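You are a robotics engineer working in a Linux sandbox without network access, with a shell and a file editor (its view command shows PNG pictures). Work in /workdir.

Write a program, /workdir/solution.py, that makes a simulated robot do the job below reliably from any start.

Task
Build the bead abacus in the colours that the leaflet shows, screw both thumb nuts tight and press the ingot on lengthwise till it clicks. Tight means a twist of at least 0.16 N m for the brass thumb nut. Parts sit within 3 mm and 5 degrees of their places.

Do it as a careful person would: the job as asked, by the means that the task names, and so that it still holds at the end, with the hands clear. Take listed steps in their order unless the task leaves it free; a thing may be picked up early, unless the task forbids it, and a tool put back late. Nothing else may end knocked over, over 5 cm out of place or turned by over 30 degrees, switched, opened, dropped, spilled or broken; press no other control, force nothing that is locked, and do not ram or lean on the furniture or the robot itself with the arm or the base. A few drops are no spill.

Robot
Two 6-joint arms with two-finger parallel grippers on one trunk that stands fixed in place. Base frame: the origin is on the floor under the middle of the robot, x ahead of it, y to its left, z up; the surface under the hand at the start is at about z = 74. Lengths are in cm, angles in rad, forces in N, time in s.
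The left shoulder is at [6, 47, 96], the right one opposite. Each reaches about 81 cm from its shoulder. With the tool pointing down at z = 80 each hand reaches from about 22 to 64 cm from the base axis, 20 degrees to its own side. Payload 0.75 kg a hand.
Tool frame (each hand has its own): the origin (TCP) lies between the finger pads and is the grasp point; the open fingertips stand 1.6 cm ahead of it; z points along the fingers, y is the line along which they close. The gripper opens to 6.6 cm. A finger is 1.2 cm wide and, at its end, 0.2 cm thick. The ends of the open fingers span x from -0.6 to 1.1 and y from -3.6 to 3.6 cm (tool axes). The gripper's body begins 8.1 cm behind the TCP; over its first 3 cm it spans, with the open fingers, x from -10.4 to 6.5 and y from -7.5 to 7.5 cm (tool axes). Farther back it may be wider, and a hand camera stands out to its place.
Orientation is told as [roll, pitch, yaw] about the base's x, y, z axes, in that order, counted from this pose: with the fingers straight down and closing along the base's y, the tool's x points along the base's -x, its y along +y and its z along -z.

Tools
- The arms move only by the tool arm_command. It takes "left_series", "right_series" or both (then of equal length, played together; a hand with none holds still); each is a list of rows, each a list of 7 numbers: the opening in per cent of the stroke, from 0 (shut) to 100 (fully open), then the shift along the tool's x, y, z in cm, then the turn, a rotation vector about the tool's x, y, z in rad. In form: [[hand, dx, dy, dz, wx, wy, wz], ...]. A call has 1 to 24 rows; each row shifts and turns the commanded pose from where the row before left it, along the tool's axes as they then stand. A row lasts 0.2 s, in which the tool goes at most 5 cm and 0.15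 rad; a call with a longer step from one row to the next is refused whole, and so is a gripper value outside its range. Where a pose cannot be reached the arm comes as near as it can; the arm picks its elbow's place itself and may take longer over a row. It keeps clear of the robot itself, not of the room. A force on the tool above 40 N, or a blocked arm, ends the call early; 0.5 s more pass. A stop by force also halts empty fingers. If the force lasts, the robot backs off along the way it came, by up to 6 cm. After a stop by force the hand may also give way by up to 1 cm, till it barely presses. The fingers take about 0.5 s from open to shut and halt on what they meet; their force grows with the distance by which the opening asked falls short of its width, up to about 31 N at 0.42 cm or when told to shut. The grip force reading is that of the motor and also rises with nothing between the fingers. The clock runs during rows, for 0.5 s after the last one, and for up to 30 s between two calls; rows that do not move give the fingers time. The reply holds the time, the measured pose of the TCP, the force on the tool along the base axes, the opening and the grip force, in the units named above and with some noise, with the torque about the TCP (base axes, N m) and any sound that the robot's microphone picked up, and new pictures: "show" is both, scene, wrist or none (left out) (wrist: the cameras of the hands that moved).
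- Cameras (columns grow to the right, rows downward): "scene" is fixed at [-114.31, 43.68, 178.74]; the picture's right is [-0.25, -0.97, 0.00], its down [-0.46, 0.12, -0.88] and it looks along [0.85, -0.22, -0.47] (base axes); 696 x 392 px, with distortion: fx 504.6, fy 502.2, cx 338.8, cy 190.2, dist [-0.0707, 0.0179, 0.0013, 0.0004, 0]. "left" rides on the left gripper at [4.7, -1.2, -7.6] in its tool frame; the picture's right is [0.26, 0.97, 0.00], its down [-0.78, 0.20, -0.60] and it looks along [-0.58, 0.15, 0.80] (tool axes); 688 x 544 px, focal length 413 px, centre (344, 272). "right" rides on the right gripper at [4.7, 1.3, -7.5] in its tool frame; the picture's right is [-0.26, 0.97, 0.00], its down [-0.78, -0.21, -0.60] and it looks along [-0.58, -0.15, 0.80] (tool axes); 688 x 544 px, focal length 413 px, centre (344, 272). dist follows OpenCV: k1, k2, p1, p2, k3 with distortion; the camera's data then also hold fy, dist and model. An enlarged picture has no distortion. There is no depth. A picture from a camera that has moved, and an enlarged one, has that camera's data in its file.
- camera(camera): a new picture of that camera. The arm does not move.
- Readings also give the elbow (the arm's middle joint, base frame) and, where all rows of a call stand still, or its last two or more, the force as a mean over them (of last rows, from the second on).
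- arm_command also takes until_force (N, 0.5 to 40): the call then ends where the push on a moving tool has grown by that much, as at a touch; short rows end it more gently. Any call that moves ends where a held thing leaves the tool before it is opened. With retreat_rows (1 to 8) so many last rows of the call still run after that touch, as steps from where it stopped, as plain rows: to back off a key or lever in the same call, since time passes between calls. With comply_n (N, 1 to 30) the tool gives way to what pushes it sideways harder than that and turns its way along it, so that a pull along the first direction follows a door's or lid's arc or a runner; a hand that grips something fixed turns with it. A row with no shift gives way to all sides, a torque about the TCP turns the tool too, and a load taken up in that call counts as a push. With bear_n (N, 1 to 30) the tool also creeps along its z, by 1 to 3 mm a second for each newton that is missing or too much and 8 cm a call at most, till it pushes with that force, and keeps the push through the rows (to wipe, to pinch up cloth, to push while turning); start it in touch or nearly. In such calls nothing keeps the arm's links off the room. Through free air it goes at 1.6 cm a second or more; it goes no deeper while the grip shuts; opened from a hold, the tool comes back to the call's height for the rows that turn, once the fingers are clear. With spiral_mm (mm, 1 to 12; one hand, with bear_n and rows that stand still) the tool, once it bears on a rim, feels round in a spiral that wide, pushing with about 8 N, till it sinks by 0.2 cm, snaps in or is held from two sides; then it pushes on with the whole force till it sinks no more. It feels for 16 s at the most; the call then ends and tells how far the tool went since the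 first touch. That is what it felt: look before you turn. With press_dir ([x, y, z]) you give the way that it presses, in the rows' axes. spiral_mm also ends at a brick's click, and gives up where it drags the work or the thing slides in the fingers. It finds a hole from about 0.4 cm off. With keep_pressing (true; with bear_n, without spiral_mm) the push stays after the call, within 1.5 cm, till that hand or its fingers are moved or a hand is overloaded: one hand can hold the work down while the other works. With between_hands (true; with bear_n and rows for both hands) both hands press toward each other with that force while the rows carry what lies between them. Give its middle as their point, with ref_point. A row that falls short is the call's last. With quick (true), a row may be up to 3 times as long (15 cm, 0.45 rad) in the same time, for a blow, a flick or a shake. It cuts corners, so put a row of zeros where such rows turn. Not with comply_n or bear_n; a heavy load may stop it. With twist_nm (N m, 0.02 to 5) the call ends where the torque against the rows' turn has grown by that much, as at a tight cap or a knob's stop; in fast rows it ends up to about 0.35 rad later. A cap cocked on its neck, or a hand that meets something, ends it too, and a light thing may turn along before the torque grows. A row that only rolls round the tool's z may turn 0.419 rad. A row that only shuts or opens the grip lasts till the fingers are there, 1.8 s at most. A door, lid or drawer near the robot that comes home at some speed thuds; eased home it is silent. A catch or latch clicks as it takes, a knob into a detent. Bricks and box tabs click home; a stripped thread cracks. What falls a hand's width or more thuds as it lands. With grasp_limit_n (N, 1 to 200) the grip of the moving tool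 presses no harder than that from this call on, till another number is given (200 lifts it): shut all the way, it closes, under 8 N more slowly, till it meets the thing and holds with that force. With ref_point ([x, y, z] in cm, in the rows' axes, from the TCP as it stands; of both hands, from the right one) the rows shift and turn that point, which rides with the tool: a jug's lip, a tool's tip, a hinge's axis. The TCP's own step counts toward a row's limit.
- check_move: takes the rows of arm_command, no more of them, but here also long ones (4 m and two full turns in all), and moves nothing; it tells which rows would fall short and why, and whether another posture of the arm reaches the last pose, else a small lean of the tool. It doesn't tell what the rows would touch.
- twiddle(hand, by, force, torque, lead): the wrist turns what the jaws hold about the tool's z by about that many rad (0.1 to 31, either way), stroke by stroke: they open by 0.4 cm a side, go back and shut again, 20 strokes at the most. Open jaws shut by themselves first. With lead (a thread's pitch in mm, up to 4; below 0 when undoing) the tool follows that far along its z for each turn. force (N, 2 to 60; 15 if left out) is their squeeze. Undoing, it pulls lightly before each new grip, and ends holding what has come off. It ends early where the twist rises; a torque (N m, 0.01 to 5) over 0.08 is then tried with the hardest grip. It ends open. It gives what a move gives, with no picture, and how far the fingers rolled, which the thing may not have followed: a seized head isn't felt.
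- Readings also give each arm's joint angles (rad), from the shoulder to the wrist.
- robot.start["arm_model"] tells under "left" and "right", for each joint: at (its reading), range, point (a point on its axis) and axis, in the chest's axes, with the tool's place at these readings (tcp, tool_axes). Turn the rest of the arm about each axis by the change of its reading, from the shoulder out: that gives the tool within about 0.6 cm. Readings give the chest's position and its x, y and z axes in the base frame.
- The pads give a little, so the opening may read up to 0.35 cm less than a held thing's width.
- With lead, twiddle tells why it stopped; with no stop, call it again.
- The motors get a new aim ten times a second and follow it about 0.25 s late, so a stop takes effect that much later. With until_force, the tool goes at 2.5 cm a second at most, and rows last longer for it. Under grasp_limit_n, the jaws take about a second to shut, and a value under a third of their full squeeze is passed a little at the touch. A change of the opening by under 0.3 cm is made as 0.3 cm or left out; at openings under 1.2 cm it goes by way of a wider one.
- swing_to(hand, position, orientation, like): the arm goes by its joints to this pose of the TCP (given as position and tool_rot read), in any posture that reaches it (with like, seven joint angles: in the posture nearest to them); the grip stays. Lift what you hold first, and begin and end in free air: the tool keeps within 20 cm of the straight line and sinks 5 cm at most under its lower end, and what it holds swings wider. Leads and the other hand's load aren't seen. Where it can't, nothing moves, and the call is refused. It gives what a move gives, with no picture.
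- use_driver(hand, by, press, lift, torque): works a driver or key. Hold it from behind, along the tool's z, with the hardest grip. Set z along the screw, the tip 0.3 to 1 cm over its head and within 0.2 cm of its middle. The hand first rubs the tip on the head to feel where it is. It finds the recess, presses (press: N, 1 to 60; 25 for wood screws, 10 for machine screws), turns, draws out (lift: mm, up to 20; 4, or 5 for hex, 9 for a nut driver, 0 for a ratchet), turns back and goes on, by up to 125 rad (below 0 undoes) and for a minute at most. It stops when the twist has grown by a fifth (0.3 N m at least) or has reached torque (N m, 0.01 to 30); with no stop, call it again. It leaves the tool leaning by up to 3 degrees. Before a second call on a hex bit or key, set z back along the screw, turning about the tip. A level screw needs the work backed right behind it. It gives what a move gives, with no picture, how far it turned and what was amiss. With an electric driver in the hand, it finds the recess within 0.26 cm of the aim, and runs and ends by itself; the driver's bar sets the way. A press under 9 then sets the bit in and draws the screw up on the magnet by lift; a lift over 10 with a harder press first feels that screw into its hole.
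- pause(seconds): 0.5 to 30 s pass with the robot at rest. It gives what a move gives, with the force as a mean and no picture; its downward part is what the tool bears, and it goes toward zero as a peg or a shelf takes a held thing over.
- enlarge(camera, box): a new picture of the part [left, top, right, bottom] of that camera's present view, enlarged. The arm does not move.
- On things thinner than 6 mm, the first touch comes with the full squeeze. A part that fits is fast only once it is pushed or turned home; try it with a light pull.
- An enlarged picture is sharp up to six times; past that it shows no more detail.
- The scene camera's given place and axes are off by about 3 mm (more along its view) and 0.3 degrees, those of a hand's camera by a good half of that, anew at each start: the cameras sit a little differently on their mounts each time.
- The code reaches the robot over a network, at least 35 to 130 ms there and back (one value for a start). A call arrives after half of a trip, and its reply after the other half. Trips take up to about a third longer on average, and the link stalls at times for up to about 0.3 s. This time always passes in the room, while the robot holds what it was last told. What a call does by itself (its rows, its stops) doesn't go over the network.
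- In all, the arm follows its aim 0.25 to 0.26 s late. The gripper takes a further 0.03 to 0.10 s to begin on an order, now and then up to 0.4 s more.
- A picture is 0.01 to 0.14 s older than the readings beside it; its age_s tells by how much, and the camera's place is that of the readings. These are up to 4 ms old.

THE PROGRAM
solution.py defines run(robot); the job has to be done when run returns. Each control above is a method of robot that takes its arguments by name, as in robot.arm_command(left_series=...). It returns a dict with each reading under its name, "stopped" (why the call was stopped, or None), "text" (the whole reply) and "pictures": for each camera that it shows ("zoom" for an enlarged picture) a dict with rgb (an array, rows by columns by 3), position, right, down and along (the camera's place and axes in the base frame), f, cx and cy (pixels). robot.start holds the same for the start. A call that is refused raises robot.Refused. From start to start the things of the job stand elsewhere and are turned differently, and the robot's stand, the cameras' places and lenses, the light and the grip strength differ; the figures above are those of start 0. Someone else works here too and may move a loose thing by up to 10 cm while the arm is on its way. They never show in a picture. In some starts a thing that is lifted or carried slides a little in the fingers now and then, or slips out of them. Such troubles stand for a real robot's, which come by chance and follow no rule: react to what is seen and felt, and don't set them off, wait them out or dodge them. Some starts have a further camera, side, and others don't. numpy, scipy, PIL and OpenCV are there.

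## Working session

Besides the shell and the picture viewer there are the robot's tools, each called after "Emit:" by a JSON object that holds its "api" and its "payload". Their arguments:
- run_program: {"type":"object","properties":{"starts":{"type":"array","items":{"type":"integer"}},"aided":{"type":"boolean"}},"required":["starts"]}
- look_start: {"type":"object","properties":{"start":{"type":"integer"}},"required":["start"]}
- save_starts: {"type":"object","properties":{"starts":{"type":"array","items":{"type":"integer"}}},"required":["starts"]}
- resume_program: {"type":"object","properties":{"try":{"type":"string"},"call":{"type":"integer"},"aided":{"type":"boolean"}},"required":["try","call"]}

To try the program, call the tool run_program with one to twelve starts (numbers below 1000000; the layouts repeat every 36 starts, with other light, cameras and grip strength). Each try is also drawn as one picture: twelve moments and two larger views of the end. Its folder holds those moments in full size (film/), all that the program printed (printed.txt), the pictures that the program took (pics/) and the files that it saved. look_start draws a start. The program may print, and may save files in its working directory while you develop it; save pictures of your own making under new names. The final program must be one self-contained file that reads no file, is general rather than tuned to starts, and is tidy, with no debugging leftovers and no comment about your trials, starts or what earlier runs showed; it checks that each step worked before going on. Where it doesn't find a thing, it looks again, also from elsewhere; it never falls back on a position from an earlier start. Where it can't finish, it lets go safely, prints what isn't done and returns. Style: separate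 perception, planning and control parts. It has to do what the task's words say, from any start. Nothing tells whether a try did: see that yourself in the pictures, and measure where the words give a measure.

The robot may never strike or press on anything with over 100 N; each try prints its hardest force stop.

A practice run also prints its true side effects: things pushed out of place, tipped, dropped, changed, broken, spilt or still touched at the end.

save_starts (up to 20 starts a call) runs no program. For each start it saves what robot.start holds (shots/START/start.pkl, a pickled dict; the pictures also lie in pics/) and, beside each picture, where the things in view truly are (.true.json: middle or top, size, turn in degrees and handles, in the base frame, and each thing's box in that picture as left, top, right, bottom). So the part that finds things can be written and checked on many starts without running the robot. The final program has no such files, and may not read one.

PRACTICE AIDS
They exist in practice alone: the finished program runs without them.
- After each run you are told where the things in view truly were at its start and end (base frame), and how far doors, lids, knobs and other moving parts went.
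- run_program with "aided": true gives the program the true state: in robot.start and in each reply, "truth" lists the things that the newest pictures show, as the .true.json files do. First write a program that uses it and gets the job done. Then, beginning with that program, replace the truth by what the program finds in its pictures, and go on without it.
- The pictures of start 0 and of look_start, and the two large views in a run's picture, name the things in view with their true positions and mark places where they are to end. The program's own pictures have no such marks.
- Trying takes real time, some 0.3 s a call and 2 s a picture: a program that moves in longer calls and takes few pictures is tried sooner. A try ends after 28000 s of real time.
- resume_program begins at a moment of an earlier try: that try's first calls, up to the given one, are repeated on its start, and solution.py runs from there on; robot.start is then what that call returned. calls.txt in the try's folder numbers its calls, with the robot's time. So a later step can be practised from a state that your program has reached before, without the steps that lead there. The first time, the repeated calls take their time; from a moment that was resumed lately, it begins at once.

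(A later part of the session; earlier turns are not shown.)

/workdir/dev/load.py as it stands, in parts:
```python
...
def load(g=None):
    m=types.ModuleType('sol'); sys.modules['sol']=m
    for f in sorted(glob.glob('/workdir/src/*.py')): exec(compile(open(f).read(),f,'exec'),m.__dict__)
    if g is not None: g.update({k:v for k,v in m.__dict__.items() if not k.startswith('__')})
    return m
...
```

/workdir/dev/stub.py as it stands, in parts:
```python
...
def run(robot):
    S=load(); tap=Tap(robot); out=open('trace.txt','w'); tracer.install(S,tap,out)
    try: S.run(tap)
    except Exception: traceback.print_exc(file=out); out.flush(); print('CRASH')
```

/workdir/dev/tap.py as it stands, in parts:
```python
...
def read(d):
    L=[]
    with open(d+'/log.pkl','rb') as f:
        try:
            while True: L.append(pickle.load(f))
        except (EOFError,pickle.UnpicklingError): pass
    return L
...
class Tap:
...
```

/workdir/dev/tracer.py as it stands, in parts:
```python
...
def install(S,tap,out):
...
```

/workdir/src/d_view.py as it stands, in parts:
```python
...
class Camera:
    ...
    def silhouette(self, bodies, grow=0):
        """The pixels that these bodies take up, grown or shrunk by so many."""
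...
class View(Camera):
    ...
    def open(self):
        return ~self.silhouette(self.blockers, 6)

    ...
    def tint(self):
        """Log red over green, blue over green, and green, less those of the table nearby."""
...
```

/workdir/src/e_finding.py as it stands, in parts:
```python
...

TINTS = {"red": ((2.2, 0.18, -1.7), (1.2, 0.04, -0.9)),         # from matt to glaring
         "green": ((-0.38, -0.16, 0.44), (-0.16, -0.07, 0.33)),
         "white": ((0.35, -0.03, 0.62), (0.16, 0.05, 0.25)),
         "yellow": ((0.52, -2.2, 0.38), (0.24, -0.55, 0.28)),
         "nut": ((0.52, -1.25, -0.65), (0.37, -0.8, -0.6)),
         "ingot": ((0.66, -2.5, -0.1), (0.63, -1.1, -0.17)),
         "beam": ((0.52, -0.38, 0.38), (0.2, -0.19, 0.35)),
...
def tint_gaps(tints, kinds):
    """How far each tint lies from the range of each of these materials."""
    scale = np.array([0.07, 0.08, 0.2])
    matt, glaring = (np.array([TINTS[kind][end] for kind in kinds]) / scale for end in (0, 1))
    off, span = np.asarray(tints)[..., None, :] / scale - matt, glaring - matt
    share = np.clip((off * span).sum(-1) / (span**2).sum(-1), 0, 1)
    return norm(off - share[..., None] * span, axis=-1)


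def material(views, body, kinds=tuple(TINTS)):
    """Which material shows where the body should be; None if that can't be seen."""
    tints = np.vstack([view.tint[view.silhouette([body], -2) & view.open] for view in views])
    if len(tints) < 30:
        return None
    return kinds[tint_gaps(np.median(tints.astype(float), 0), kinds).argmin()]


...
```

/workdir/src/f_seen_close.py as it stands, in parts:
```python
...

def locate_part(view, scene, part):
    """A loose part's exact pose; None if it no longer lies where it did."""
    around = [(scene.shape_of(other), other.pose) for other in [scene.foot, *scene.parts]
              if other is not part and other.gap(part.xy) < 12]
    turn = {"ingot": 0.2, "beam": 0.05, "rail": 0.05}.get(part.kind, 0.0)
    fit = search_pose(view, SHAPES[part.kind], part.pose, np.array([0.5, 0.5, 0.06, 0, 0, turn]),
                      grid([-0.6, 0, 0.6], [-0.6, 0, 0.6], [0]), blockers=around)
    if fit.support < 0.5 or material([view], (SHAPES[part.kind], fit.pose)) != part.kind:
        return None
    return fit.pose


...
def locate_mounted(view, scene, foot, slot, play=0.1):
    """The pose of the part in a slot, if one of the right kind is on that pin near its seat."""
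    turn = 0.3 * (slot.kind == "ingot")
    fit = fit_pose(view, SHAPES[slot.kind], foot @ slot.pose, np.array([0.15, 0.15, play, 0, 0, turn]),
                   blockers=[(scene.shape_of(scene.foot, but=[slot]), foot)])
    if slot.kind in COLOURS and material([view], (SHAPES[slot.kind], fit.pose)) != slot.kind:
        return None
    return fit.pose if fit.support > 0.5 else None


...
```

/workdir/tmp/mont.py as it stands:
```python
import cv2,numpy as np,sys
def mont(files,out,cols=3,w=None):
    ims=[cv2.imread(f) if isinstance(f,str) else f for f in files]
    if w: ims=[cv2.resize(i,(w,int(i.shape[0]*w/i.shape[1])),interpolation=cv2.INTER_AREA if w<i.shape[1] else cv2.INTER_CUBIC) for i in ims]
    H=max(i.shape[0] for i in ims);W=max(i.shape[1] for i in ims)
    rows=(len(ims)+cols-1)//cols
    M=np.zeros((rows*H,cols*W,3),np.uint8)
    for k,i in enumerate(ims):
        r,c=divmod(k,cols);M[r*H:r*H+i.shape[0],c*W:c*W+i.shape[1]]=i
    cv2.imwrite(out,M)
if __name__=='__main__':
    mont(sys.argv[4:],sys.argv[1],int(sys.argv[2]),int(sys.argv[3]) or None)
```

```bash
cd /workdir && cat src/j_job.py dev/stub.py dev/load.py dev/tap.py dev/tracer.py
```

```text
# ---------------------------------------------------------------- the job

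TABLE = 74.0
KIT_SIZE = 20           # loose parts: fifteen beads, beam, rail, two nuts and the ingot
STEP_NAMES = ["the first row of beads", "the second row of beads", "the third row of beads",
              "the fourth row of beads", "the beam", "the upper row of beads", "the top rail",
              "the thumb nuts", "the ingot"]


class Job:
    def __init__(self, robot):
        self.arms = [Arm(robot, side) for side in ("left", "right")]
        self.busy = None            # the one arm that isn't parked
        self.scene = None
        self.steps = None
        self.steps_done = 0
        self.rounds = 0
        self.calibrated = False

    def hand(self, arm):
        """This arm's hand, with the other one out of its way."""
        if self.busy is not arm:
            self.park()
        self.busy = arm
        return Hand(arm, self.scene)

    def park(self):
        if arm := self.busy:
            arm.opening = FULL_OPENING
            Hand(arm, self.scene).travel(station(arm, *PARKED))
            self.busy = None

    def look(self, marks, facings, distances, bodies, tried):
        """A view of the marks from a place that hasn't been tried."""
        arms = sorted(self.arms, key=lambda arm: arm is not self.busy)
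        plan = plan_look(arms, self.scene, marks, facings, distances, bodies, tried)
        if plan is None:
            raise Setback("there is no place to look from")
        arm, tool = plan
        hand = self.hand(arm)
        arm.opening = FULL_OPENING
        hand.travel(tool)
        view = arm.view()
        tried.append(view.eye)
        return view

    # taking stock

    def take_round(self):
        """Pictures of the whole table, as (arm, picture, joint readings)."""
        shots = []
        for arm in self.arms:
            arm.opening = FULL_OPENING
            arm.swing(station(arm, *PARKED))
        for arm in self.arms:
            for tool in round_of_views(arm, self.rounds):
                arm.move(tool, speed=1.0)
                shots.append((arm, *arm.snapshot()))
            arm.move(station(arm, *PARKED), speed=1.0)
        self.rounds += 1
        return shots

    def calibrate(self, shots):
        for arm in self.arms:
            arm.mount = camera_mount([picture for a, picture, _ in shots if a is arm], arm.told_mount)
        offsets = calibrate([(arm.model, arm.mount, q, arm.view_of(picture, q))
                             for arm, picture, q in shots], TABLE)
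        for arm in self.arms if offsets else ():
            arm.offsets = offsets[arm.model]
        self.calibrated = offsets is not None

    def survey(self):
        """Finds all things afresh; looks again from elsewhere while any is missing."""
        self.park()
        shots, known = [], self.scene
        for _ in range(2):
            shots += self.take_round()
            if not self.calibrated:
                self.calibrate(shots)
            views = [arm.view_of(picture, q) for arm, picture, q in shots]
            leaflet, foot = find_leaflet(views, TABLE), find_foot(views, TABLE)
            if not self.calibrated or leaflet is None or foot is None:
                continue
            if known and abs(wrap(yaw_of(foot.pose) - yaw_of(known.foot.pose))) > np.pi / 2:
                foot.pose = foot.pose @ upright(0, 0, 0, np.pi)
            self.scene = Scene(views, TABLE, leaflet, foot, known.mounted if known else [])
            if len(self.scene.parts) + len(self.scene.mounted) >= KIT_SIZE:
                break
        if self.scene is known:
            raise Setback("the kit and its leaflet aren't to be seen")

    def read_steps(self):
        scene, views, tried = self.scene, [], []
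        unread = BEAD_STEPS
        for _ in range(6):
            marks = on_sheet(scene.leaflet, np.vstack([unread + [side, 0] for side in (-5, 0, 4)]))
            views.append(self.look(marks, [(scene.leaflet @ SHEET)[:3, 2]], (32, 40),
                                   [(scene.shape_of(scene.foot), scene.foot.pose)], tried))
            rows = read_leaflet(views, scene.leaflet)
            unread = BEAD_STEPS[[row is None for row in rows]]
            if not len(unread):
                self.steps = steps_for(rows)
                return
        raise Setback("the leaflet can't be read")

    def seen_in_place(self, slots):
        """Which of these slots show their part, from one side or another."""
        scene, seen, tried = self.scene, [], []
        for _ in range(3):
            unseen = [slot for slot in slots if slot not in seen]
            if not unseen:
                break
            foot = scene.foot.pose
            marks = np.vstack([apply(foot @ slot.pose, rectangle(*SIZE[slot.kind]) * [0.6, 0.6, 1])
                               for slot in unseen])
            facings = [foot[:3, :3] @ [0, side * 0.7, 0.7] for side in (-1, 1)]
            view = self.look(marks, facings, (20, 27), [(scene.shape_of(scene.foot, slots), foot)], tried)
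            foot = locate_foot(view, scene, reach=2)
            if foot is not None:
                scene.place_foot(foot)
                seen += [slot for slot in unseen if is_seated(view, scene, foot, slot)]
        return seen

    # building

    def build_step(self, step):
        scene = self.scene
        for _ in range(25):
            if all(slot in scene.mounted for slot in step):
                break
            task = Planner(self.arms, scene, sum(self.steps, [])).next_task(step, self.busy)
            if task is None:
                raise Setback("a part is missing or out of reach")
            self.hand(task.arm).perform(task)
            if task.part is scene.foot:
                self.survey()
                scene = self.scene
        seen = self.seen_in_place(step)
        if len(seen) < len(step):
            scene.mounted[:] = [slot for slot in scene.mounted if slot in seen or slot not in step]
            raise Setback("not all of its parts show in their places")

    def free_the_hand(self):
        if self.busy:
            hand = Hand(self.busy, self.scene)
            hand.let_go(room=0.8 * (self.busy.opening == 0))
            hand.rise(LIFT)

    def attempt(self):
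        """Takes stock and builds on from where the work stands."""
        self.free_the_hand()
        self.survey()
        if self.steps is None:
            self.read_steps()
        while self.steps_done < len(self.steps):
            self.build_step(self.steps[self.steps_done])
            self.steps_done += 1
        self.park()


def run(robot):
    job = Job(robot)
    for _ in range(4):
        try:
            job.attempt()
            print("The abacus is built, both nuts are tight and the ingot has clicked.")
            return
        except Setback as setback:
            print("Setback:", setback)
    print("Not done:", ", ".join(STEP_NAMES[job.steps_done:]))
import os
os.environ['OMP_NUM_THREADS']=os.environ['OPENBLAS_NUM_THREADS']='1'
import sys; sys.path.insert(0,'/workdir/dev')
from load import load
from tap import Tap
import tracer,traceback
def run(robot):
    S=load(); tap=Tap(robot); out=open('trace.txt','w'); tracer.install(S,tap,out)
    try: S.run(tap)
    except Exception: traceback.print_exc(file=out); out.flush(); print('CRASH')
import glob,types,sys,pickle,numpy as np
np.set_printoptions(precision=2,suppress=True,linewidth=170)
def source(): return '\n\n'.join(open(f).read() for f in sorted(glob.glob('/workdir/src/*.py')))
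def load(g=None):
    m=types.ModuleType('sol'); sys.modules['sol']=m
    for f in sorted(glob.glob('/workdir/src/*.py')): exec(compile(open(f).read(),f,'exec'),m.__dict__)
    if g is not None: g.update({k:v for k,v in m.__dict__.items() if not k.startswith('__')})
    return m
sys.path.insert(0,'/workdir/tmp')
from mont import mont
import cv2
def overlay(S,view,items,gamma=.65,crop=None,scale=1,text=''):
    im=(255*(np.clip(view.rgb,0,255)/255)**gamma).astype(np.uint8)[...,::-1].copy(); o=np.zeros(2)
    if crop is not None:
        c,r=crop; M=np.array([[scale,0,r*scale-c[0]*scale],[0,scale,r*scale-c[1]*scale]],float); im=cv2.warpAffine(im,M,(int(2*r*scale),int(2*r*scale)),flags=cv2.INTER_CUBIC); o=M[:,2]
    elif scale!=1: im=cv2.warpAffine(im,np.array([[scale,0,0],[0,scale,0.]]),tuple((view.size*scale).astype(int)))
    for it in items:
        P,N=S.visible_edges(view,it[0],it[1],it[2] if len(it)>2 else ())
        if not len(P): continue
        uv=view.project(P); m,c=S.find_edges(view,uv,N,1.)
        for p,ok in zip(uv*scale+o,(abs(m)<1.3)&(c>.03)): cv2.circle(im,tuple(np.round(p*8).astype(int)),6,(255,80,0) if ok else (255,0,255),-1,cv2.LINE_AA,3)
    cv2.putText(im,text,(3,14),0,.5,(255,255,255),1); return im
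def shapefit(S,make,x0,cases,sig=None,iters=6,sp0=3):
    """cases: (view,T,freedom,blockers,args); alternates pose fits with shape steps (joint GN via Schur)"""
    x=np.array(x0,float); x0=x.copy(); Ts=[c[1] for c in cases]; sig=np.full(len(x),.2) if sig is None else np.array(sig)
    for it in range(iters):
        H=np.diag(1/sig**2); g=-(x-x0)/sig**2; sp=max(1,sp0*.6**it); sup=[]
        for i,(v,T0,fr,bl,args) in enumerate(cases):
            sh=make(*args,*x); f=S.fit_pose(v,sh,T0,fr,start=Ts[i],blockers=bl,spread=sp); T=Ts[i]=f.pose; sup.append(f.support)
            P,N=S.visible_edges(v,sh,T,bl); uv=v.project(P); m,c=S.find_edges(v,uv,N,sp); w=.3*c**2/(c**2+.04**2)/(1+(m/sp)**2)**2
            def verts(s): return np.vstack([q.corners for q in s.solids]+list(s.rims))
            V=S.apply(T,verts(sh)); segs=[]; o=0
            for r in [q.corners for q in sh.solids]:
                h=cv2.convexHull(v.project(V[o:o+len(r)]).astype(np.float32),returnPoints=False).ravel()+o; segs+=list(zip(h,np.roll(h,-1))); o+=len(r)
            for r in sh.rims: h=np.arange(len(r))+o; segs+=list(zip(h,np.roll(h,-1))); o+=len(r)
            a,b=np.array(segs).T; D=V[b]-V[a]; t=np.clip(((P[:,None]-V[a])*D).sum(-1)/((D*D).sum(-1)+1e-12),0,1); k=np.linalg.norm(V[a]+t[...,None]*D-P[:,None],axis=-1).argmin(1); t=t[np.arange(len(P)),k][:,None]; a,b=a[k],b[k]
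            Js=[]
            for j in range(len(x)):
                y=x.copy(); y[j]+=1e-3; dV=S.apply(T,verts(make(*args,*y)))-V; Js.append(((v.project(P+dV[a]*(1-t)+dV[b]*t)-uv)*N).sum(1)/1e-3)
            arm=P-T[:3,3]; Jp=np.stack([((v.project(P+1e-4*mo)-uv)*N).sum(1)/1e-4 for mo in [np.broadcast_to(e,arm.shape) for e in np.eye(3)]+[np.cross(e,arm) for e in np.eye(3)]],1); Js=np.stack(Js,1)
            st=1/np.maximum(fr,1e-4)**2; dr=np.r_[T[:3,3]-T0[:3,3],S.rotation_vector(T[:3,:3]@T0[:3,:3].T)]
            A=(Jp.T*w)@Jp+np.diag(st); B=(Jp.T*w)@Js; gp=(Jp.T*w)@m-st*dr
            H+=(Js.T*w)@Js-B.T@np.linalg.solve(A,B); g+=(Js.T*w)@m-B.T@np.linalg.solve(A,gp)
        x+=np.linalg.solve(H,g)
    print('shape',np.round(x,3).tolist(),'sd',np.round(np.sqrt(np.diag(np.linalg.inv(H))),3).tolist(),'support %.2f'%np.mean(sup)); return x,Ts
MOUNT={'left':([4.712,-1.226,-7.635],[-.5438,-.4184,1.264]),'right':([4.701,1.2635,-7.494],[-.4482,-.5825,1.7589])}
def draw_scene(S,sc,views=None,scale=1.5):
    P=S.Plan; im=np.full(P.XY.shape[:2]+(3,),60,np.uint8); im[sc.to_edge>0]=(130,120,80)
    if views:
        pts=np.dstack([P.XY,np.full(P.XY.shape[:2],sc.table+.9)]); acc=0; n=0
        for v in views:
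            px=v.project(pts); ok=(v.inside(px)&(v.sample(np.uint8(v.open),px)>0))*(v.eye[2]-sc.table)**4/np.linalg.norm(pts-v.eye,axis=-1)**4; acc=acc+v.sample(v.rgb,px)*ok[...,None]; n=n+ok
        im=(acc/(n[...,None]+1e-9)).astype(np.uint8)[...,::-1].copy(); im[sc.to_edge==0]//=2
    for h,c in ((3.,(255,0,255)),(14.,(0,0,255))): im[sc.to_clutter[h]==0]=c
    im=cv2.resize(im[::-1,::-1],None,fx=scale,fy=scale); H,W=P.XY.shape[:2]
    px=lambda p:np.round(np.stack([W-.5-(p[...,1]+72)/P.CELL,H-.5-(p[...,0]-10)/P.CELL],-1)*scale).astype(np.int32)
    for p in sc.parts+[sc.foot]:
        cv2.polylines(im,[px(S.apply(p.pose,S.rectangle(*S.SIZE[p.kind])))],True,(255,255,255),1); cv2.putText(im,p.kind[:2],tuple(int(a) for a in px(p.xy)+[7,-5]),0,.4,(0,255,255))
    cv2.polylines(im,[px(S.apply(sc.leaflet,S.SHEET_CORNERS))],True,(0,255,0),1); return im
"""dev only: logs every call; can replay a logged try first"""
import pickle,cv2,os,numpy as np,time
class Refused(Exception): pass
def read(d):
    L=[]
    with open(d+'/log.pkl','rb') as f:
        try:
            while True: L.append(pickle.load(f))
        except (EOFError,pickle.UnpicklingError): pass
    return L
def fill(r):
    r=dict(r); r['pictures']={c:dict(p,rgb=cv2.imread(p['file'])[...,::-1].copy()) for c,p in r['pictures'].items()}; return r
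class End(BaseException): pass
class Tap:
    def __init__(s,robot,replay=None,upto=10**9,log=True):
        s.robot=robot; s.n=0; s.Refused=robot.Refused if robot else Refused; s.old=read(replay)[:upto+1] if replay else []; s.f=open('log.pkl','wb') if log else None; s.last=None; s.diverged=None
        s.start=s._do('start',{})
    def _do(s,name,k):
        if s.n<len(s.old):
            e=s.old[s.n]
            if e[0]!=name: raise End(f'replay diverged at {s.n}: {e[0]} vs {name}')
            r=e[2] if isinstance(e[2],str) else fill(e[2])
        elif s.robot is None: raise End('log ended')
        else:
            try: r=s.robot.start if name=='start' else getattr(s.robot,name)(**k)
            except s.Refused as x: r=str(x)
            d=r
            if not isinstance(r,str):
                d=dict(r); d['pictures']={}
                for c,p in r['pictures'].items():
                    fn=os.path.abspath(f'im{s.n:04d}_{c}.png'); cv2.imwrite(fn,p['rgb'][...,::-1],[cv2.IMWRITE_PNG_COMPRESSION,1]); d['pictures'][c]={**{a:b for a,b in p.items() if a!='rgb'},'file':fn}
            e=(name,k,d)
        if s.f: pickle.dump(e,s.f); s.f.flush()
        s.n+=1; s.last=r
        if isinstance(r,str): raise s.Refused(r)
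        return r
    def __getattr__(s,name): return lambda **k:s._do(name,k)
"""dev only: logs what the program measures and decides"""
import numpy as np,time,traceback
def install(S,tap,out):
    def say(*a): print('%4d %6.1f'%(tap.n,state['t']()),*a,file=out,flush=True)
    def tm():
        return state['last']
    state={'t':tm,'last':0.,'fit':None,'nfit':0}
    def clock():
        r=tap.last
        if isinstance(r,dict) and 'time_s' in r: state['last']=r['time_s']
    def v(a,n=2): return '['+' '.join('%.*f'%(n,x) for x in np.ravel(a))+']'
    def delta(T,E): return v(T[:3,3]-E[:3,3])+v(np.degrees(S.rotation_vector(T[:3,:3]@E[:3,:3].T)),1)
    def wrap(owner,name,after=None,before=None):
        f=getattr(owner,name)
        def g(*a,**k):
            clock(); c=before(*a,**k) if before else None
            try: r=f(*a,**k)
            except S.Setback as e:
                clock()
                if not getattr(e,'told',0): e.told=1; say('!!!! SETBACK in',name,':',e)
                raise
            clock()
            if after: after(r,c,*a,**k)
            return r
        setattr(owner,name,g)
    def fitted(r,c,view,shape,expected,*a,**k): state['fit']=r; state['nfit']+=1
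    wrap(S,'fit_pose',fitted)
    def sp(r,c,*a,**k): state['fit']=r
    wrap(S,'search_pose',sp)
    def fs(): f=state['fit']; n=state['nfit']; state['nfit']=0; return 'sup %.2f n %d%s'%(f.support,f.count,' x%d'%n if n>1 else '')
    def zero(*a,**k): state['nfit']=0
    def truth(name,T,h):
        r=tap.last; l=[t for t in r.get('truth',[]) if name in t['name']] if isinstance(r,dict) else []
        if not l or T is None: return ''
        c=S.apply(T,[0,0,h/2]); t=min(l,key=lambda t:np.linalg.norm(c-t['centre']))
        return '' if np.linalg.norm(c-t['centre'])>3 else ' -true'+v(c-t['centre'])+(' tilt %d'%t['tilt'] if t['tilt']>1 else '')
    nm=lambda k:'bead' if k in S.COLOURS else k
    wrap(S,'locate_part',lambda r,c,view,scene,part:say('  part',part.kind,fs(),'NONE' if r is None else delta(r,part.pose),truth(nm(part.kind),r,S.SIZE[part.kind][2])),zero)
    wrap(S,'locate_foot',lambda r,c,view,scene,*a,**k:say('  foot',fs(),'NONE' if r is None else delta(r,scene.foot.pose),truth('foot',r,17.4)),zero)
    wrap(S,'locate_held',lambda r,c,view,tool,part:say('  held',fs(),'NONE' if r is None else v(r[:3,3])+' d'+delta(r,part.pose)+truth(nm(part.kind),tool@r,S.SIZE[part.kind][2])),zero)
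    wrap(S,'locate_mounted',lambda r,c,view,scene,foot,slot,**k:say('  mounted',slot.kind,fs(),'NONE' if r is None else delta(np.linalg.inv(foot)@r,slot.pose)+truth(nm(slot.kind),r,S.SIZE[slot.kind][2])),zero)
    wrap(S,'read_leaflet',lambda r,c,*a:say('leaflet',[x and ''.join(y[0] for y in x) for x in r]))
    wrap(S.Arm,'aim',lambda r,c,arm,*a,**k:say('  aim off %.2f in %d lean %.1f'%(r,tap.n-c,np.degrees(S.lean_of(arm.pose)))),lambda *a,**k:tap.n)
    wrap(S.Arm,'sink',lambda r,c,arm,d,*a:say('  sink %.2f ->'%d,v(arm.pose[:3,3]-c),'F %.1f'%arm.push),lambda arm,*a:arm.pose[:3,3])
    wrap(S.Arm,'press',lambda r,c,arm,f,over:say('  press F %.1f'%arm.push,v(arm.pose[:2,3]-over),'z %.2f'%arm.pose[2,3],arm.sounds[-20:]))
    wrap(S.Arm,'roll',lambda r,c,arm,angle,**k:say('  roll %.3f at %.3f tw %.2f F %.1f w %.2f'%(angle,arm.rolled,arm.twist,arm.push,arm.width),v(arm.pose[:3,3]),'STOP '+tap.last['stopped'][:90] if r else ''))
    wrap(S.Arm,'grip',lambda r,c,arm,o:o==0 and say('  grip w %.2f'%arm.width))
    wrap(S.Hand,'settle',lambda r,c,h,tool,point,**k:say('  settle in %d'%(tap.n-c),v(S.apply(h.arm.pose,point)-S.apply(tool,point))),lambda *a,**k:tap.n)
    wrap(S.Hand,'travel',lambda r,c,h,tool:say('  travel',v(tool[:3,3],0),'err',v(h.arm.pose[:3,3]-tool[:3,3],1),'%.1fs'%(state['last']-c)),lambda *a:state['last'])
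    wrap(S.Hand,'perform',None,lambda h,t:say('TASK',h.arm.side,t.part.kind,v(t.part.xy,1),'tilt %.0f'%np.degrees(S.lean_of(t.tool)),'cost %.1f'%t.cost,'slot '+v(t.slot.pose[[0,2],3],1) if t.slot else 'to '+v(t.goal[:2,3],0)))
    wrap(S.Hand,'thread',lambda r,c,h,slot,foot:say('  thread','MISS' if r is None else 'depth %.2f'%(S.tip_of(slot)-h.height_in(r))))
    for n in ('pick','set_down','fit','finish','slide_down','snap','screw','take_nut'):
        if hasattr(S.Hand,n): wrap(S.Hand,n)
    wrap(S.Job,'survey',lambda r,c,j:say('SURVEY rounds',j.rounds,'foot',v(j.scene.foot.xy,1),'%.0f'%np.degrees(S.yaw_of(j.scene.foot.pose)),dict(S.Counter(p.kind for p in j.scene.parts)),'mounted',len(j.scene.mounted)))
    wrap(S.Job,'seen_in_place',lambda r,c,j,slots:say('SEEN',len(r),'of',len(slots)))
    wrap(S.Job,'calibrate',lambda r,c,j,shots:say('CAL',j.calibrated,*[v(np.degrees(a.offsets),1)+v((np.linalg.inv(a.told_mount)@a.mount)[:3,3]) for a in j.arms]))
    wrap(S.Job,'attempt')
    return say
```

```bash
cd /workdir && ls runs | tail -5; ls runs/016_start100 | grep -v '^im' ; grep -nE 'SETBACK|SURVEY|TASK|NONE' runs/016_start100/trace.txt | head -70
```

```text
015_start50
015_start54
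015_start68
015_start71
016_start100
calls.txt
film
film.png
log.pkl
pics
printed.txt
solution.py
trace.txt
2:  31   53.0 SURVEY rounds 1 foot [36.0 1.1] 91 {'beam': 1, 'rail': 1, 'yellow': 3, 'red': 5, 'ingot': 1, 'green': 4, 'nut': 2, 'white': 3} mounted 0
5:  33   65.5 TASK left green [27.1 11.6] tilt 0 cost 0.4 to [40 20]
11:  38   76.2 !!!! SETBACK in pick : the fingers didn't close on the green
13:  71  133.3 SURVEY rounds 2 foot [36.0 1.1] 91 {'beam': 1, 'rail': 1, 'ingot': 1, 'yellow': 3, 'white': 3, 'nut': 2, 'red': 5, 'green': 4} mounted 0
14:  71  133.3 TASK right yellow [24.9 5.9] tilt 10 cost 0.3 to [34 -16]
21:  84  168.3 TASK right foot [36.0 1.1] tilt 10 cost 0.6 to [31 0]
29: 126  246.8 SURVEY rounds 3 foot [31.1 -0.0] 90 {'beam': 1, 'rail': 1, 'nut': 2, 'green': 4, 'red': 5, 'white': 3, 'yellow': 3, 'ingot': 1} mounted 0
30: 126  246.8 TASK right foot [31.1 -0.0] tilt 0 cost 0.5 to [36 -36]
38: 170  343.6 SURVEY rounds 4 foot [36.1 -35.8] 90 {'beam': 1, 'rail': 1, 'red': 5, 'ingot': 1, 'yellow': 3, 'green': 4, 'nut': 2, 'white': 3} mounted 0
39: 170  343.6 TASK right foot [36.1 -35.8] tilt 0 cost 0.5 to [31 0]
47: 213  427.6 SURVEY rounds 5 foot [30.8 -0.0] 90 {'beam': 1, 'rail': 1, 'ingot': 1, 'yellow': 3, 'white': 3, 'nut': 2, 'red': 5, 'green': 4} mounted 0
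48: 213  427.6 TASK left red [53.1 23.8] tilt 10 cost 2.0 slot [4.4 2.4]
65: 232  461.4 TASK left green [29.5 16.9] tilt 10 cost 0.4 slot [0.0 2.4]
82: 255  494.9 TASK left red [19.6 15.3] tilt 20 cost 1.2 slot [-4.4 2.4]
105: 278  530.8 TASK left white [34.4 29.0] tilt 0 cost 0.4 slot [4.4 4.0]
122: 296  559.2 TASK left red [23.0 -3.0] tilt 0 cost 1.9 slot [0.0 4.0]
140: 320  597.9 TASK right white [50.9 -15.0] tilt 10 cost 2.0 slot [-4.4 4.0]
163: 341  628.5 TASK right white [29.5 -20.1] tilt 0 cost 0.4 slot [0.0 5.6]
180: 358  654.5 TASK right green [24.3 -25.4] tilt 10 cost 0.8 slot [-4.4 5.6]
198: 378  688.2 TASK left green [28.7 22.9] tilt 0 cost 2.4 slot [4.4 5.6]
221: 399  718.0 TASK left green [22.1 35.1] tilt 10 cost 1.4 slot [0.0 7.2]
239: 418  752.5 TASK right red [37.1 -22.2] tilt 0 cost 2.3 slot [-4.4 7.2]
256: 436  779.2 TASK right red [27.7 -14.2] tilt 10 cost 0.4 slot [4.4 7.2]
280: 459  817.4 TASK left beam [51.4 2.9] tilt 20 cost 1.1 to [44 12]
287: 470  838.6 TASK left beam [44.0 12.0] tilt 0 cost 0.1 slot [0.0 10.6]
311: 493  875.4 TASK left yellow [48.6 17.3] tilt 10 cost 0.0 slot [4.4 11.8]
313: 495  879.1   part yellow sup 0.92 n 79 NONE 
314: 495  879.1 !!!! SETBACK in pick : the yellow part isn't where it was
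316: 528  937.6 SURVEY rounds 6 foot [31.1 -0.0] 91 {'rail': 1, 'nut': 2, 'yellow': 3, 'ingot': 1} mounted 13
317: 528  937.6 TASK left yellow [48.6 17.2] tilt 10 cost 2.0 slot [4.4 11.8]
319: 530  944.6   part yellow sup 0.92 n 79 NONE 
320: 530  944.6 !!!! SETBACK in pick : the yellow part isn't where it was
322: 563 1001.8 SURVEY rounds 7 foot [31.1 -0.2] 91 {'rail': 1, 'ingot': 1, 'nut': 2, 'yellow': 3} mounted 13
323: 563 1001.8 TASK left yellow [48.6 17.3] tilt 10 cost 2.0 slot [4.4 11.8]
325: 565 1009.1   part yellow sup 0.95 n 81 NONE 
326: 565 1009.1 !!!! SETBACK in pick : the yellow part isn't where it was
```

```bash
cd /workdir && cat > tmp/y1.py <<'E'
import sys; sys.path.insert(0,'/workdir/dev')
from load import *
from tap import *
S=load(globals())
L=read('runs/016_start100')
for n in range(33,40):
    e=L[n]; r=e[2]
    print(n,e[0],r.get('time_s'),r.get('left_position'),[ (t['name'],np.round(t['centre'],1).tolist()) for t in r.get('truth',[]) if 'green' in t['name'] ][:4])
ims=[]
for n in (34,494,529):
    for c,p in L[n][2]['pictures'].items(): ims.append(cv2.imread(p['file']))
print(len(ims)); cv2.imwrite('tmp/o.png',np.hstack([cv2.resize(i,None,fx=.75,fy=.75) for i in ims]))
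E
python3 tmp/y1.py; sed -n 5,12p runs/016_start100/trace.txt
```

```text
33 arm_command 71.6 [26.86, 12.1, 81.97] []
34 camera None None []
35 arm_command 73.4 [26.98, 12.03, 78.13] []
36 arm_command 75.0 [27.14, 12.07, 75.99] []
37 arm_command 76.2 [27.15, 12.11, 75.93] []
38 arm_command 77.5 [27.19, 12.12, 75.91] []
39 arm_command 79.5 [27.21, 12.01, 79.92] []
3
  33   65.5 TASK left green [27.1 11.6] tilt 0 cost 0.4 to [40 20]
  34   71.6   travel [27 12 82] err [-0.1 0.0 -0.0] 6.1s
  35   71.6   part green sup 0.99 n 82 [0.05 -0.12 0.04][-0.0 -0.0 -0.0]  -true[0.33 -0.04 0.04]
  37   75.0   settle in 1 [0.04 0.07 -0.05]
  37   75.0   aim off 0.08 in 0 lean 0.1
  38   76.2   grip w 0.00
  38   76.2 !!!! SETBACK in pick : the fingers didn't close on the green
  41   83.7   travel [30 45 104] err [0.0 0.1 0.0] 4.2s
```

View /workdir/tmp/o.png

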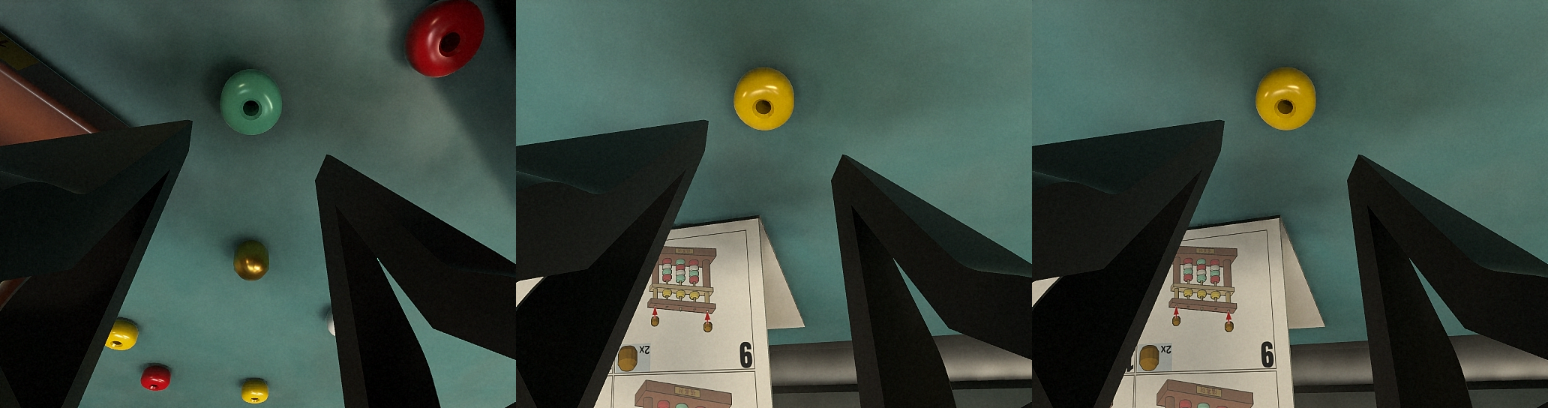

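```bash
cd /workdir && python3 - <<'E'
import sys; sys.path.insert(0,'/workdir/dev')
from tap import *
L=read('runs/016_start100')
for n in range(31,46):
    e=L[n]; r=e[2]
    print(n,e[0],r.get('time_s'),r.get('left_position'),[ (t['name'],np.round(t['centre'],1).tolist()) for t in r.get('truth',[]) if abs(t['centre'][0]-28)<4 and abs(t['centre'][1]-14)<5 ])
print(L[38][2]['text'])
E
```

```text
31 arm_command 65.5 [49.57, 3.22, 104.77] [('abacus bead', [26.8, 11.5, 74.8])]
32 camera None None [('abacus bead', [26.8, 11.5, 74.8])]
33 arm_command 71.6 [26.86, 12.1, 81.97] [('abacus bead', [26.8, 11.5, 74.8])]
34 camera None None [('abacus bead', [26.8, 11.5, 74.8])]
35 arm_command 73.4 [26.98, 12.03, 78.13] [('abacus bead', [29.3, 16.9, 74.8])]
36 arm_command 75.0 [27.14, 12.07, 75.99] [('abacus bead', [29.3, 16.9, 74.8])]
37 arm_command 76.2 [27.15, 12.11, 75.93] [('abacus bead', [29.3, 16.9, 74.8])]
38 arm_command 77.5 [27.19, 12.12, 75.91] [('abacus bead', [29.3, 16.9, 74.8])]
39 arm_command 79.5 [27.21, 12.01, 79.92] [('abacus bead', [29.3, 16.9, 74.8])]
40 arm_command 83.7 [29.48, 44.91, 104.13] [('abacus bead', [29.3, 16.9, 74.8])]
41 swing_to 84.5 [29.4, 44.94, 104.13] [('abacus bead', [29.3, 16.9, 74.8])]
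42 swing_to 85.4 [29.41, 44.94, 104.13] [('abacus bead', [29.3, 16.9, 74.8])]
43 arm_command 88.4 [29.79, 11.51, 107.21] [('abacus bead', [29.3, 16.9, 74.8])]
44 camera None None [('abacus bead', [29.3, 16.9, 74.8])]
45 arm_command 91.0 [33.47, 33.21, 109.44] [('abacus bead', [29.3, 16.9, 74.8])]
time_s: 77.5
left_position: [27.19, 12.12, 75.91]
left_tool_rot: [0.025, 0.016, 0.543]
left_wrist_force: [1.2, -1.1, 2.3]
left_mean force: [0.38, -0.18, 1.54]
left_moment: [0.07, 0.09, -0.02]
left_gripper_width: 0.79
left_grasp_force: 0.2
left_joint angles: [1.018, 0.567, 0.0, 1.836, 0.023, 0.763, 1.541]
left_elbow: [17.12, 29.01, 118.08]
right_position: [29.88, -45.03, 103.85]
right_tool_rot: [0.003, 0.0, 0.517]
right_wrist_force: [2.6, 0.6, 0.7]
right_mean force: [1.7, 0.48, 0.17]
right_moment: [-0.05, 0.04, 0.02]
right_gripper_width: 6.6
right_grasp_force: 0.0
right_joint angles: [0.079, -0.391, 0.0, 2.035, 0.003, 1.499, -0.438]
right_elbow: [0.1, -47.5, 125.99]
left joints allow a turn about the tool's z of: [4.538, -1.396]
chest position: [0.0, -0.03, 96.01]
chest axes: [[1.0, 0.0, 0.0], [0.0, 1.0, 0.0], [0.0, 0.0, 1.0]]
head pan, tilt: [0.089, 0.901]
```

```bash
cd /workdir && cat > tmp/y2.py <<'E'
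import sys; sys.path.insert(0,'/workdir/dev')
from load import *
from tap import *
S=load(globals())
m=S.material
import inspect
def mat(views,body,*a,**k):
    r=m(views,body,*a,**k); who=inspect.stack()[1].function
    if who.startswith('locate'):
        t=np.vstack([v.tint[v.silhouette([body],-2)&v.open] for v in views]).astype(float); med=np.median(t,0); g=tint_gaps(med,tuple(TINTS))
        f=inspect.stack()[1].frame.f_locals; kind=(f.get('part') or f.get('slot')).kind
        print(who[7:],kind,r,med,'own %.1f'%g[list(TINTS).index(kind)],'next',sorted((round(x,1),k) for x,k in zip(g.tolist(),TINTS) if k!=kind)[:2],flush=True)
    return r
S.material=mat
tap=Tap(None,'runs/016_start100',log=False)
try: S.run(tap)
except End as e: print(e)
E
time python3 tmp/y2.py
```

```text
part green green [-0.33 -0.19  0.37] own 0.7 next [(5.5, 'table'), (7.6, 'beam')]
Setback: the fingers didn't close on the green
part yellow yellow [ 0.42 -2.11  0.21] own 1.4 next [(3.6, 'ingot'), (11.7, 'nut')]
part red red [ 2.38  0.2  -1.67] own 2.5 next [(23.1, 'rail'), (29.4, 'beam')]
part green green [-0.34 -0.16  0.47] own 0.3 next [(5.6, 'table'), (7.7, 'white')]
part red red [ 2.24  0.15 -1.71] own 0.7 next [(21.3, 'rail'), (27.6, 'beam')]
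mounted red red [ 2.32  0.17 -1.82] own 1.8 next [(22.5, 'rail'), (28.8, 'beam')]
mounted green green [-0.3  -0.15  0.34] own 0.4 next [(4.8, 'table'), (7.0, 'white')]
mounted red red [ 2.36  0.13 -1.89] own 2.5 next [(23.0, 'rail'), (29.3, 'beam')]
part white white [ 0.34 -0.04  0.56] own 0.2 next [(2.2, 'rail'), (2.8, 'beam')]
part red red [ 2.21  0.16 -1.79] own 0.6 next [(21.0, 'rail'), (27.4, 'beam')]
part white white [ 0.37 -0.03  0.6 ] own 0.3 next [(2.4, 'rail'), (3.2, 'beam')]
mounted white white [ 0.31 -0.02  0.46] own 0.4 next [(1.6, 'rail'), (2.7, 'beam')]
mounted red red [ 2.25  0.14 -1.81] own 1.0 next [(21.5, 'rail'), (27.9, 'beam')]
mounted white white [ 0.36 -0.02  0.46] own 0.8 next [(1.7, 'rail'), (3.0, 'beam')]
part white white [ 0.28 -0.01  0.66] own 0.8 next [(2.6, 'rail'), (2.9, 'beam')]
part green green [-0.37 -0.17  0.36] own 0.4 next [(5.8, 'table'), (8.1, 'beam')]
part green green [-0.3  -0.18  0.49] own 0.7 next [(5.2, 'table'), (7.2, 'beam')]
mounted green green [-0.32 -0.15  0.32] own 0.5 next [(5.0, 'table'), (7.3, 'white')]
mounted white white [ 0.32 -0.01  0.46] own 0.4 next [(1.6, 'rail'), (2.8, 'beam')]
mounted green green [-0.28 -0.15  0.33] own 0.5 next [(4.5, 'table'), (6.7, 'white')]
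part green green [-0.33 -0.2   0.5 ] own 0.8 next [(5.7, 'table'), (7.6, 'beam')]
part red red [ 2.33  0.19 -1.73] own 1.9 next [(22.6, 'rail'), (28.9, 'beam')]
part red red [ 2.01  0.12 -1.69] own 0.8 next [(18.0, 'rail'), (24.4, 'beam')]
mounted red red [ 2.26  0.17 -1.85] own 1.1 next [(21.7, 'rail'), (28.1, 'beam')]
mounted green green [-0.27 -0.15  0.34] own 0.5 next [(4.5, 'table'), (6.7, 'white')]
mounted red red [ 2.25  0.12 -1.78] own 1.1 next [(21.3, 'rail'), (27.6, 'beam')]
part beam beam [ 0.52 -0.38  0.33] own 0.3 next [(4.3, 'rail'), (4.5, 'yellow')]
part beam beam [ 0.53 -0.38  0.46] own 0.4 next [(4.6, 'rail'), (4.8, 'yellow')]
part yellow ingot [ 0.52 -2.96  0.47] own 9.4 next [(6.7, 'ingot'), (22.0, 'nut')]
Setback: the yellow part isn't where it was
part yellow ingot [ 0.53 -2.9   0.47] own 8.8 next [(6.1, 'ingot'), (21.4, 'nut')]
Setback: the yellow part isn't where it was
part yellow ingot [ 0.52 -2.9   0.49] own 8.8 next [(6.2, 'ingot'), (21.4, 'nut')]
Setback: the yellow part isn't where it was
Not done: the upper row of beads, the top rail, the thumb nuts, the ingot
real	1m11.209s
user	1m14.647s
sys	0m1.109s
```

```bash
cd /workdir && mkdir -p snap && cat > dev/build.py <<'E'
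"""python3 dev/build.py            -> final self-contained solution.py
python3 dev/build.py dev [replay_dir upto]  -> logging stub round a snapshot of the source"""
import sys,glob,time
src='\n\n'.join(open(f).read() for f in sorted(glob.glob('/workdir/src/*.py')))
compile(src,'solution.py','exec')
if len(sys.argv)==1: open('/workdir/solution.py','w').write(src); print('final',src.count('\n'),'lines'); sys.exit()
name='/workdir/snap/%s.py'%time.strftime('%d_%H%M%S'); open(name,'w').write(src)
args=', %r, %d'%('/workdir/'+sys.argv[2],int(sys.argv[3])) if len(sys.argv)>3 else ''
open('/workdir/solution.py','w').write(f'''import os
os.environ['OMP_NUM_THREADS']=os.environ['OPENBLAS_NUM_THREADS']='1'
import sys; sys.path.insert(0,'/workdir/dev')
from load import load
from tap import Tap
import tracer,traceback
def run(robot):
    S=load(files=[{name!r}]); tap=Tap(robot{args}); out=open('trace.txt','w'); tracer.install(S,tap,out)
    try: S.run(tap)
    except BaseException: traceback.print_exc(file=out); out.flush(); print('CRASH')
''')
print(name)
E
python3 - <<'E'
import re
p='/workdir/dev/load.py'; s=open(p).read()
s=s.replace("def load(g=None):","def load(g=None,files=None):").replace("for f in sorted(glob.glob('/workdir/src/*.py')): exec","for f in files or sorted(glob.glob('/workdir/src/*.py')): exec")
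open(p,'w').write(s)
p='/workdir/src/e_finding.py'; s=open(p).read()
s=s.replace('"red": ((2.2, 0.18, -1.7)','"red": ((2.0, 0.17, -1.6)').replace('"yellow": ((0.52, -2.2, 0.38)','"yellow": ((0.5, -2.0, 0.38)').replace('"ingot": ((0.66, -2.5, -0.1)','"ingot": ((0.66, -2.0, -0.1)')
s=s.replace("off, span = np.asarray(tints)[..., None, :] / scale - matt","off, span = np.clip(tints, -2, 2)[..., None, :] / scale - matt")
open(p,'w').write(s)
p='/workdir/src/f_seen_close.py'; s=open(p).read()
s=s.replace('''def locate_part(view''','''def looks_like(view, kind, T):
    """Whether a body whose outline fits has the right colour, rather than a rival's of its shape."""
    rivals = COLOURS if kind in COLOURS else (kind,)
    return material([view], (SHAPES[kind], T), (*rivals, "table")) == kind


def locate_part(view''')
s=s.replace('''    if fit.support < 0.5 or material([view], (SHAPES[part.kind], fit.pose)) != part.kind:
        return None
    return fit.pose
''','''    return fit.pose if fit.support > 0.5 and looks_like(view, part.kind, fit.pose) else None
''')
s=s.replace('''    if slot.kind in COLOURS and material([view], (SHAPES[slot.kind], fit.pose)) != slot.kind:
        return None
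    return fit.pose if fit.support > 0.5 else None''','''    return fit.pose if fit.support > 0.5 and looks_like(view, slot.kind, fit.pose) else None''')
open(p,'w').write(s)
E
sed -n '490,497p' runs/016_start100/calls.txt | cut -c1-150; head -3 runs/016_start100/calls.txt | cut -c1-150
python3 - <<'E'
import sys; sys.path.insert(0,'/workdir/dev')
from tap import *
L=read('/workdir/runs/016_start100')
for n in range(489,496): print(n,L[n][0],L[n][2].get('time_s'))
E
```

```text
490 872.1 s arm_command
491 875.4 s arm_command
492 875.6 s camera
493 879.1 s arm_command
494 879.2 s camera
495 880.3 s arm_command
496 882.5 s arm_command
497 885.7 s arm_command
1 2.1 s swing_to
2 3.9 s swing_to
3 6.7 s arm_command
489 arm_command 870.1
490 arm_command 872.1
491 arm_command 875.4
492 camera None
493 arm_command 879.1
494 camera None
495 arm_command 880.3
```

```bash
cd /workdir && python3 dev/build.py dev runs/016_start100 494
```

```text
/workdir/snap/26_142835.py
```

Emit:
{"api": "resume_program", "payload": {"try": "016_start100", "call": 494, "aided": true}}

```text
start 100: the program ran to its end; ended at 1359 s after 256 calls; force stops 0; side effects: none; picture: runs/017_start100/film.png
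truly, at the start (base frame, cm): abacus foot middle [35.9, 0.9, 82.7], turned -89.0 degrees; abacus bead middle [26.8, 11.5, 74.8], turned 178.0 degrees; abacus bead middle [52.8, 23.8, 74.8], turned -111.0 degrees; abacus bead middle [50.8, -15.0, 74.8], turned 87.0 degrees; abacus bead middle [23.0, -3.1, 74.8], turned -94.0 degrees; abacus bead middle [29.4, -20.1, 74.8], turned -146.0 degrees; abacus bead middle [21.7, 35.0, 74.8], turned -121.0 degrees; abacus bead middle [34.1, 29.0, 74.8], turned 80.0 degrees; abacus bead middle [28.4, 22.9, 74.8], turned -16.0 degrees; abacus bead middle [27.6, -14.2, 74.8], turned 139.0 degrees; abacus bead middle [24.2, -25.4, 74.8], turned -170.0 degrees; abacus bead middle [37.0, -22.2, 74.8], turned -65.0 degrees; abacus bead middle [48.1, 32.8, 74.8], turned -73.0 degrees; abacus bead middle [24.7, 5.8, 74.8], turned 110.0 degrees; abacus bead middle [48.4, 17.3, 74.8], turned 32.0 degrees; abacus beam middle [51.3, 2.7, 74.6], turned -81.0 degrees
truly, at the end (base frame, cm): abacus foot middle [30.9, 0.0, 82.7], turned -88.0 degrees; abacus bead middle [31.1, -4.4, 77.2], turned -114.0 degrees; abacus bead middle [30.9, 0.0, 77.2], turned -124.0 degrees; abacus bead middle [30.8, 4.4, 77.2], turned -139.0 degrees; abacus bead middle [31.1, -4.3, 78.8], turned 130.0 degrees; abacus bead middle [30.9, 0.0, 78.8], turned -21.0 degrees; abacus bead middle [31.0, 0.0, 80.4], turned -138.0 degrees; abacus bead middle [31.0, 0.0, 82.0], turned -13.0 degrees; abacus bead middle [30.8, 4.4, 78.8], turned 52.0 degrees; abacus bead middle [30.8, 4.4, 80.4], turned -32.0 degrees; abacus bead middle [30.8, 4.4, 82.0], turned 94.0 degrees; abacus bead middle [31.1, -4.4, 80.4], turned 84.0 degrees; abacus bead middle [31.0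, -4.4, 82.0], turned -51.0 degrees; abacus bead middle [30.9, 0.0, 86.6], turned -126.0 degrees; abacus bead middle [31.1, -4.4, 86.6], turned -96.0 degrees; abacus bead middle [30.8, 4.4, 86.6], turned 8.0 degrees
Setback: the fingers didn't close on the green
Setback: the nut doesn't show on its stud
Setback: the nut doesn't show on its stud
Setback: a part is missing or out of reach
Not done: the thumb nuts, the ingot
```

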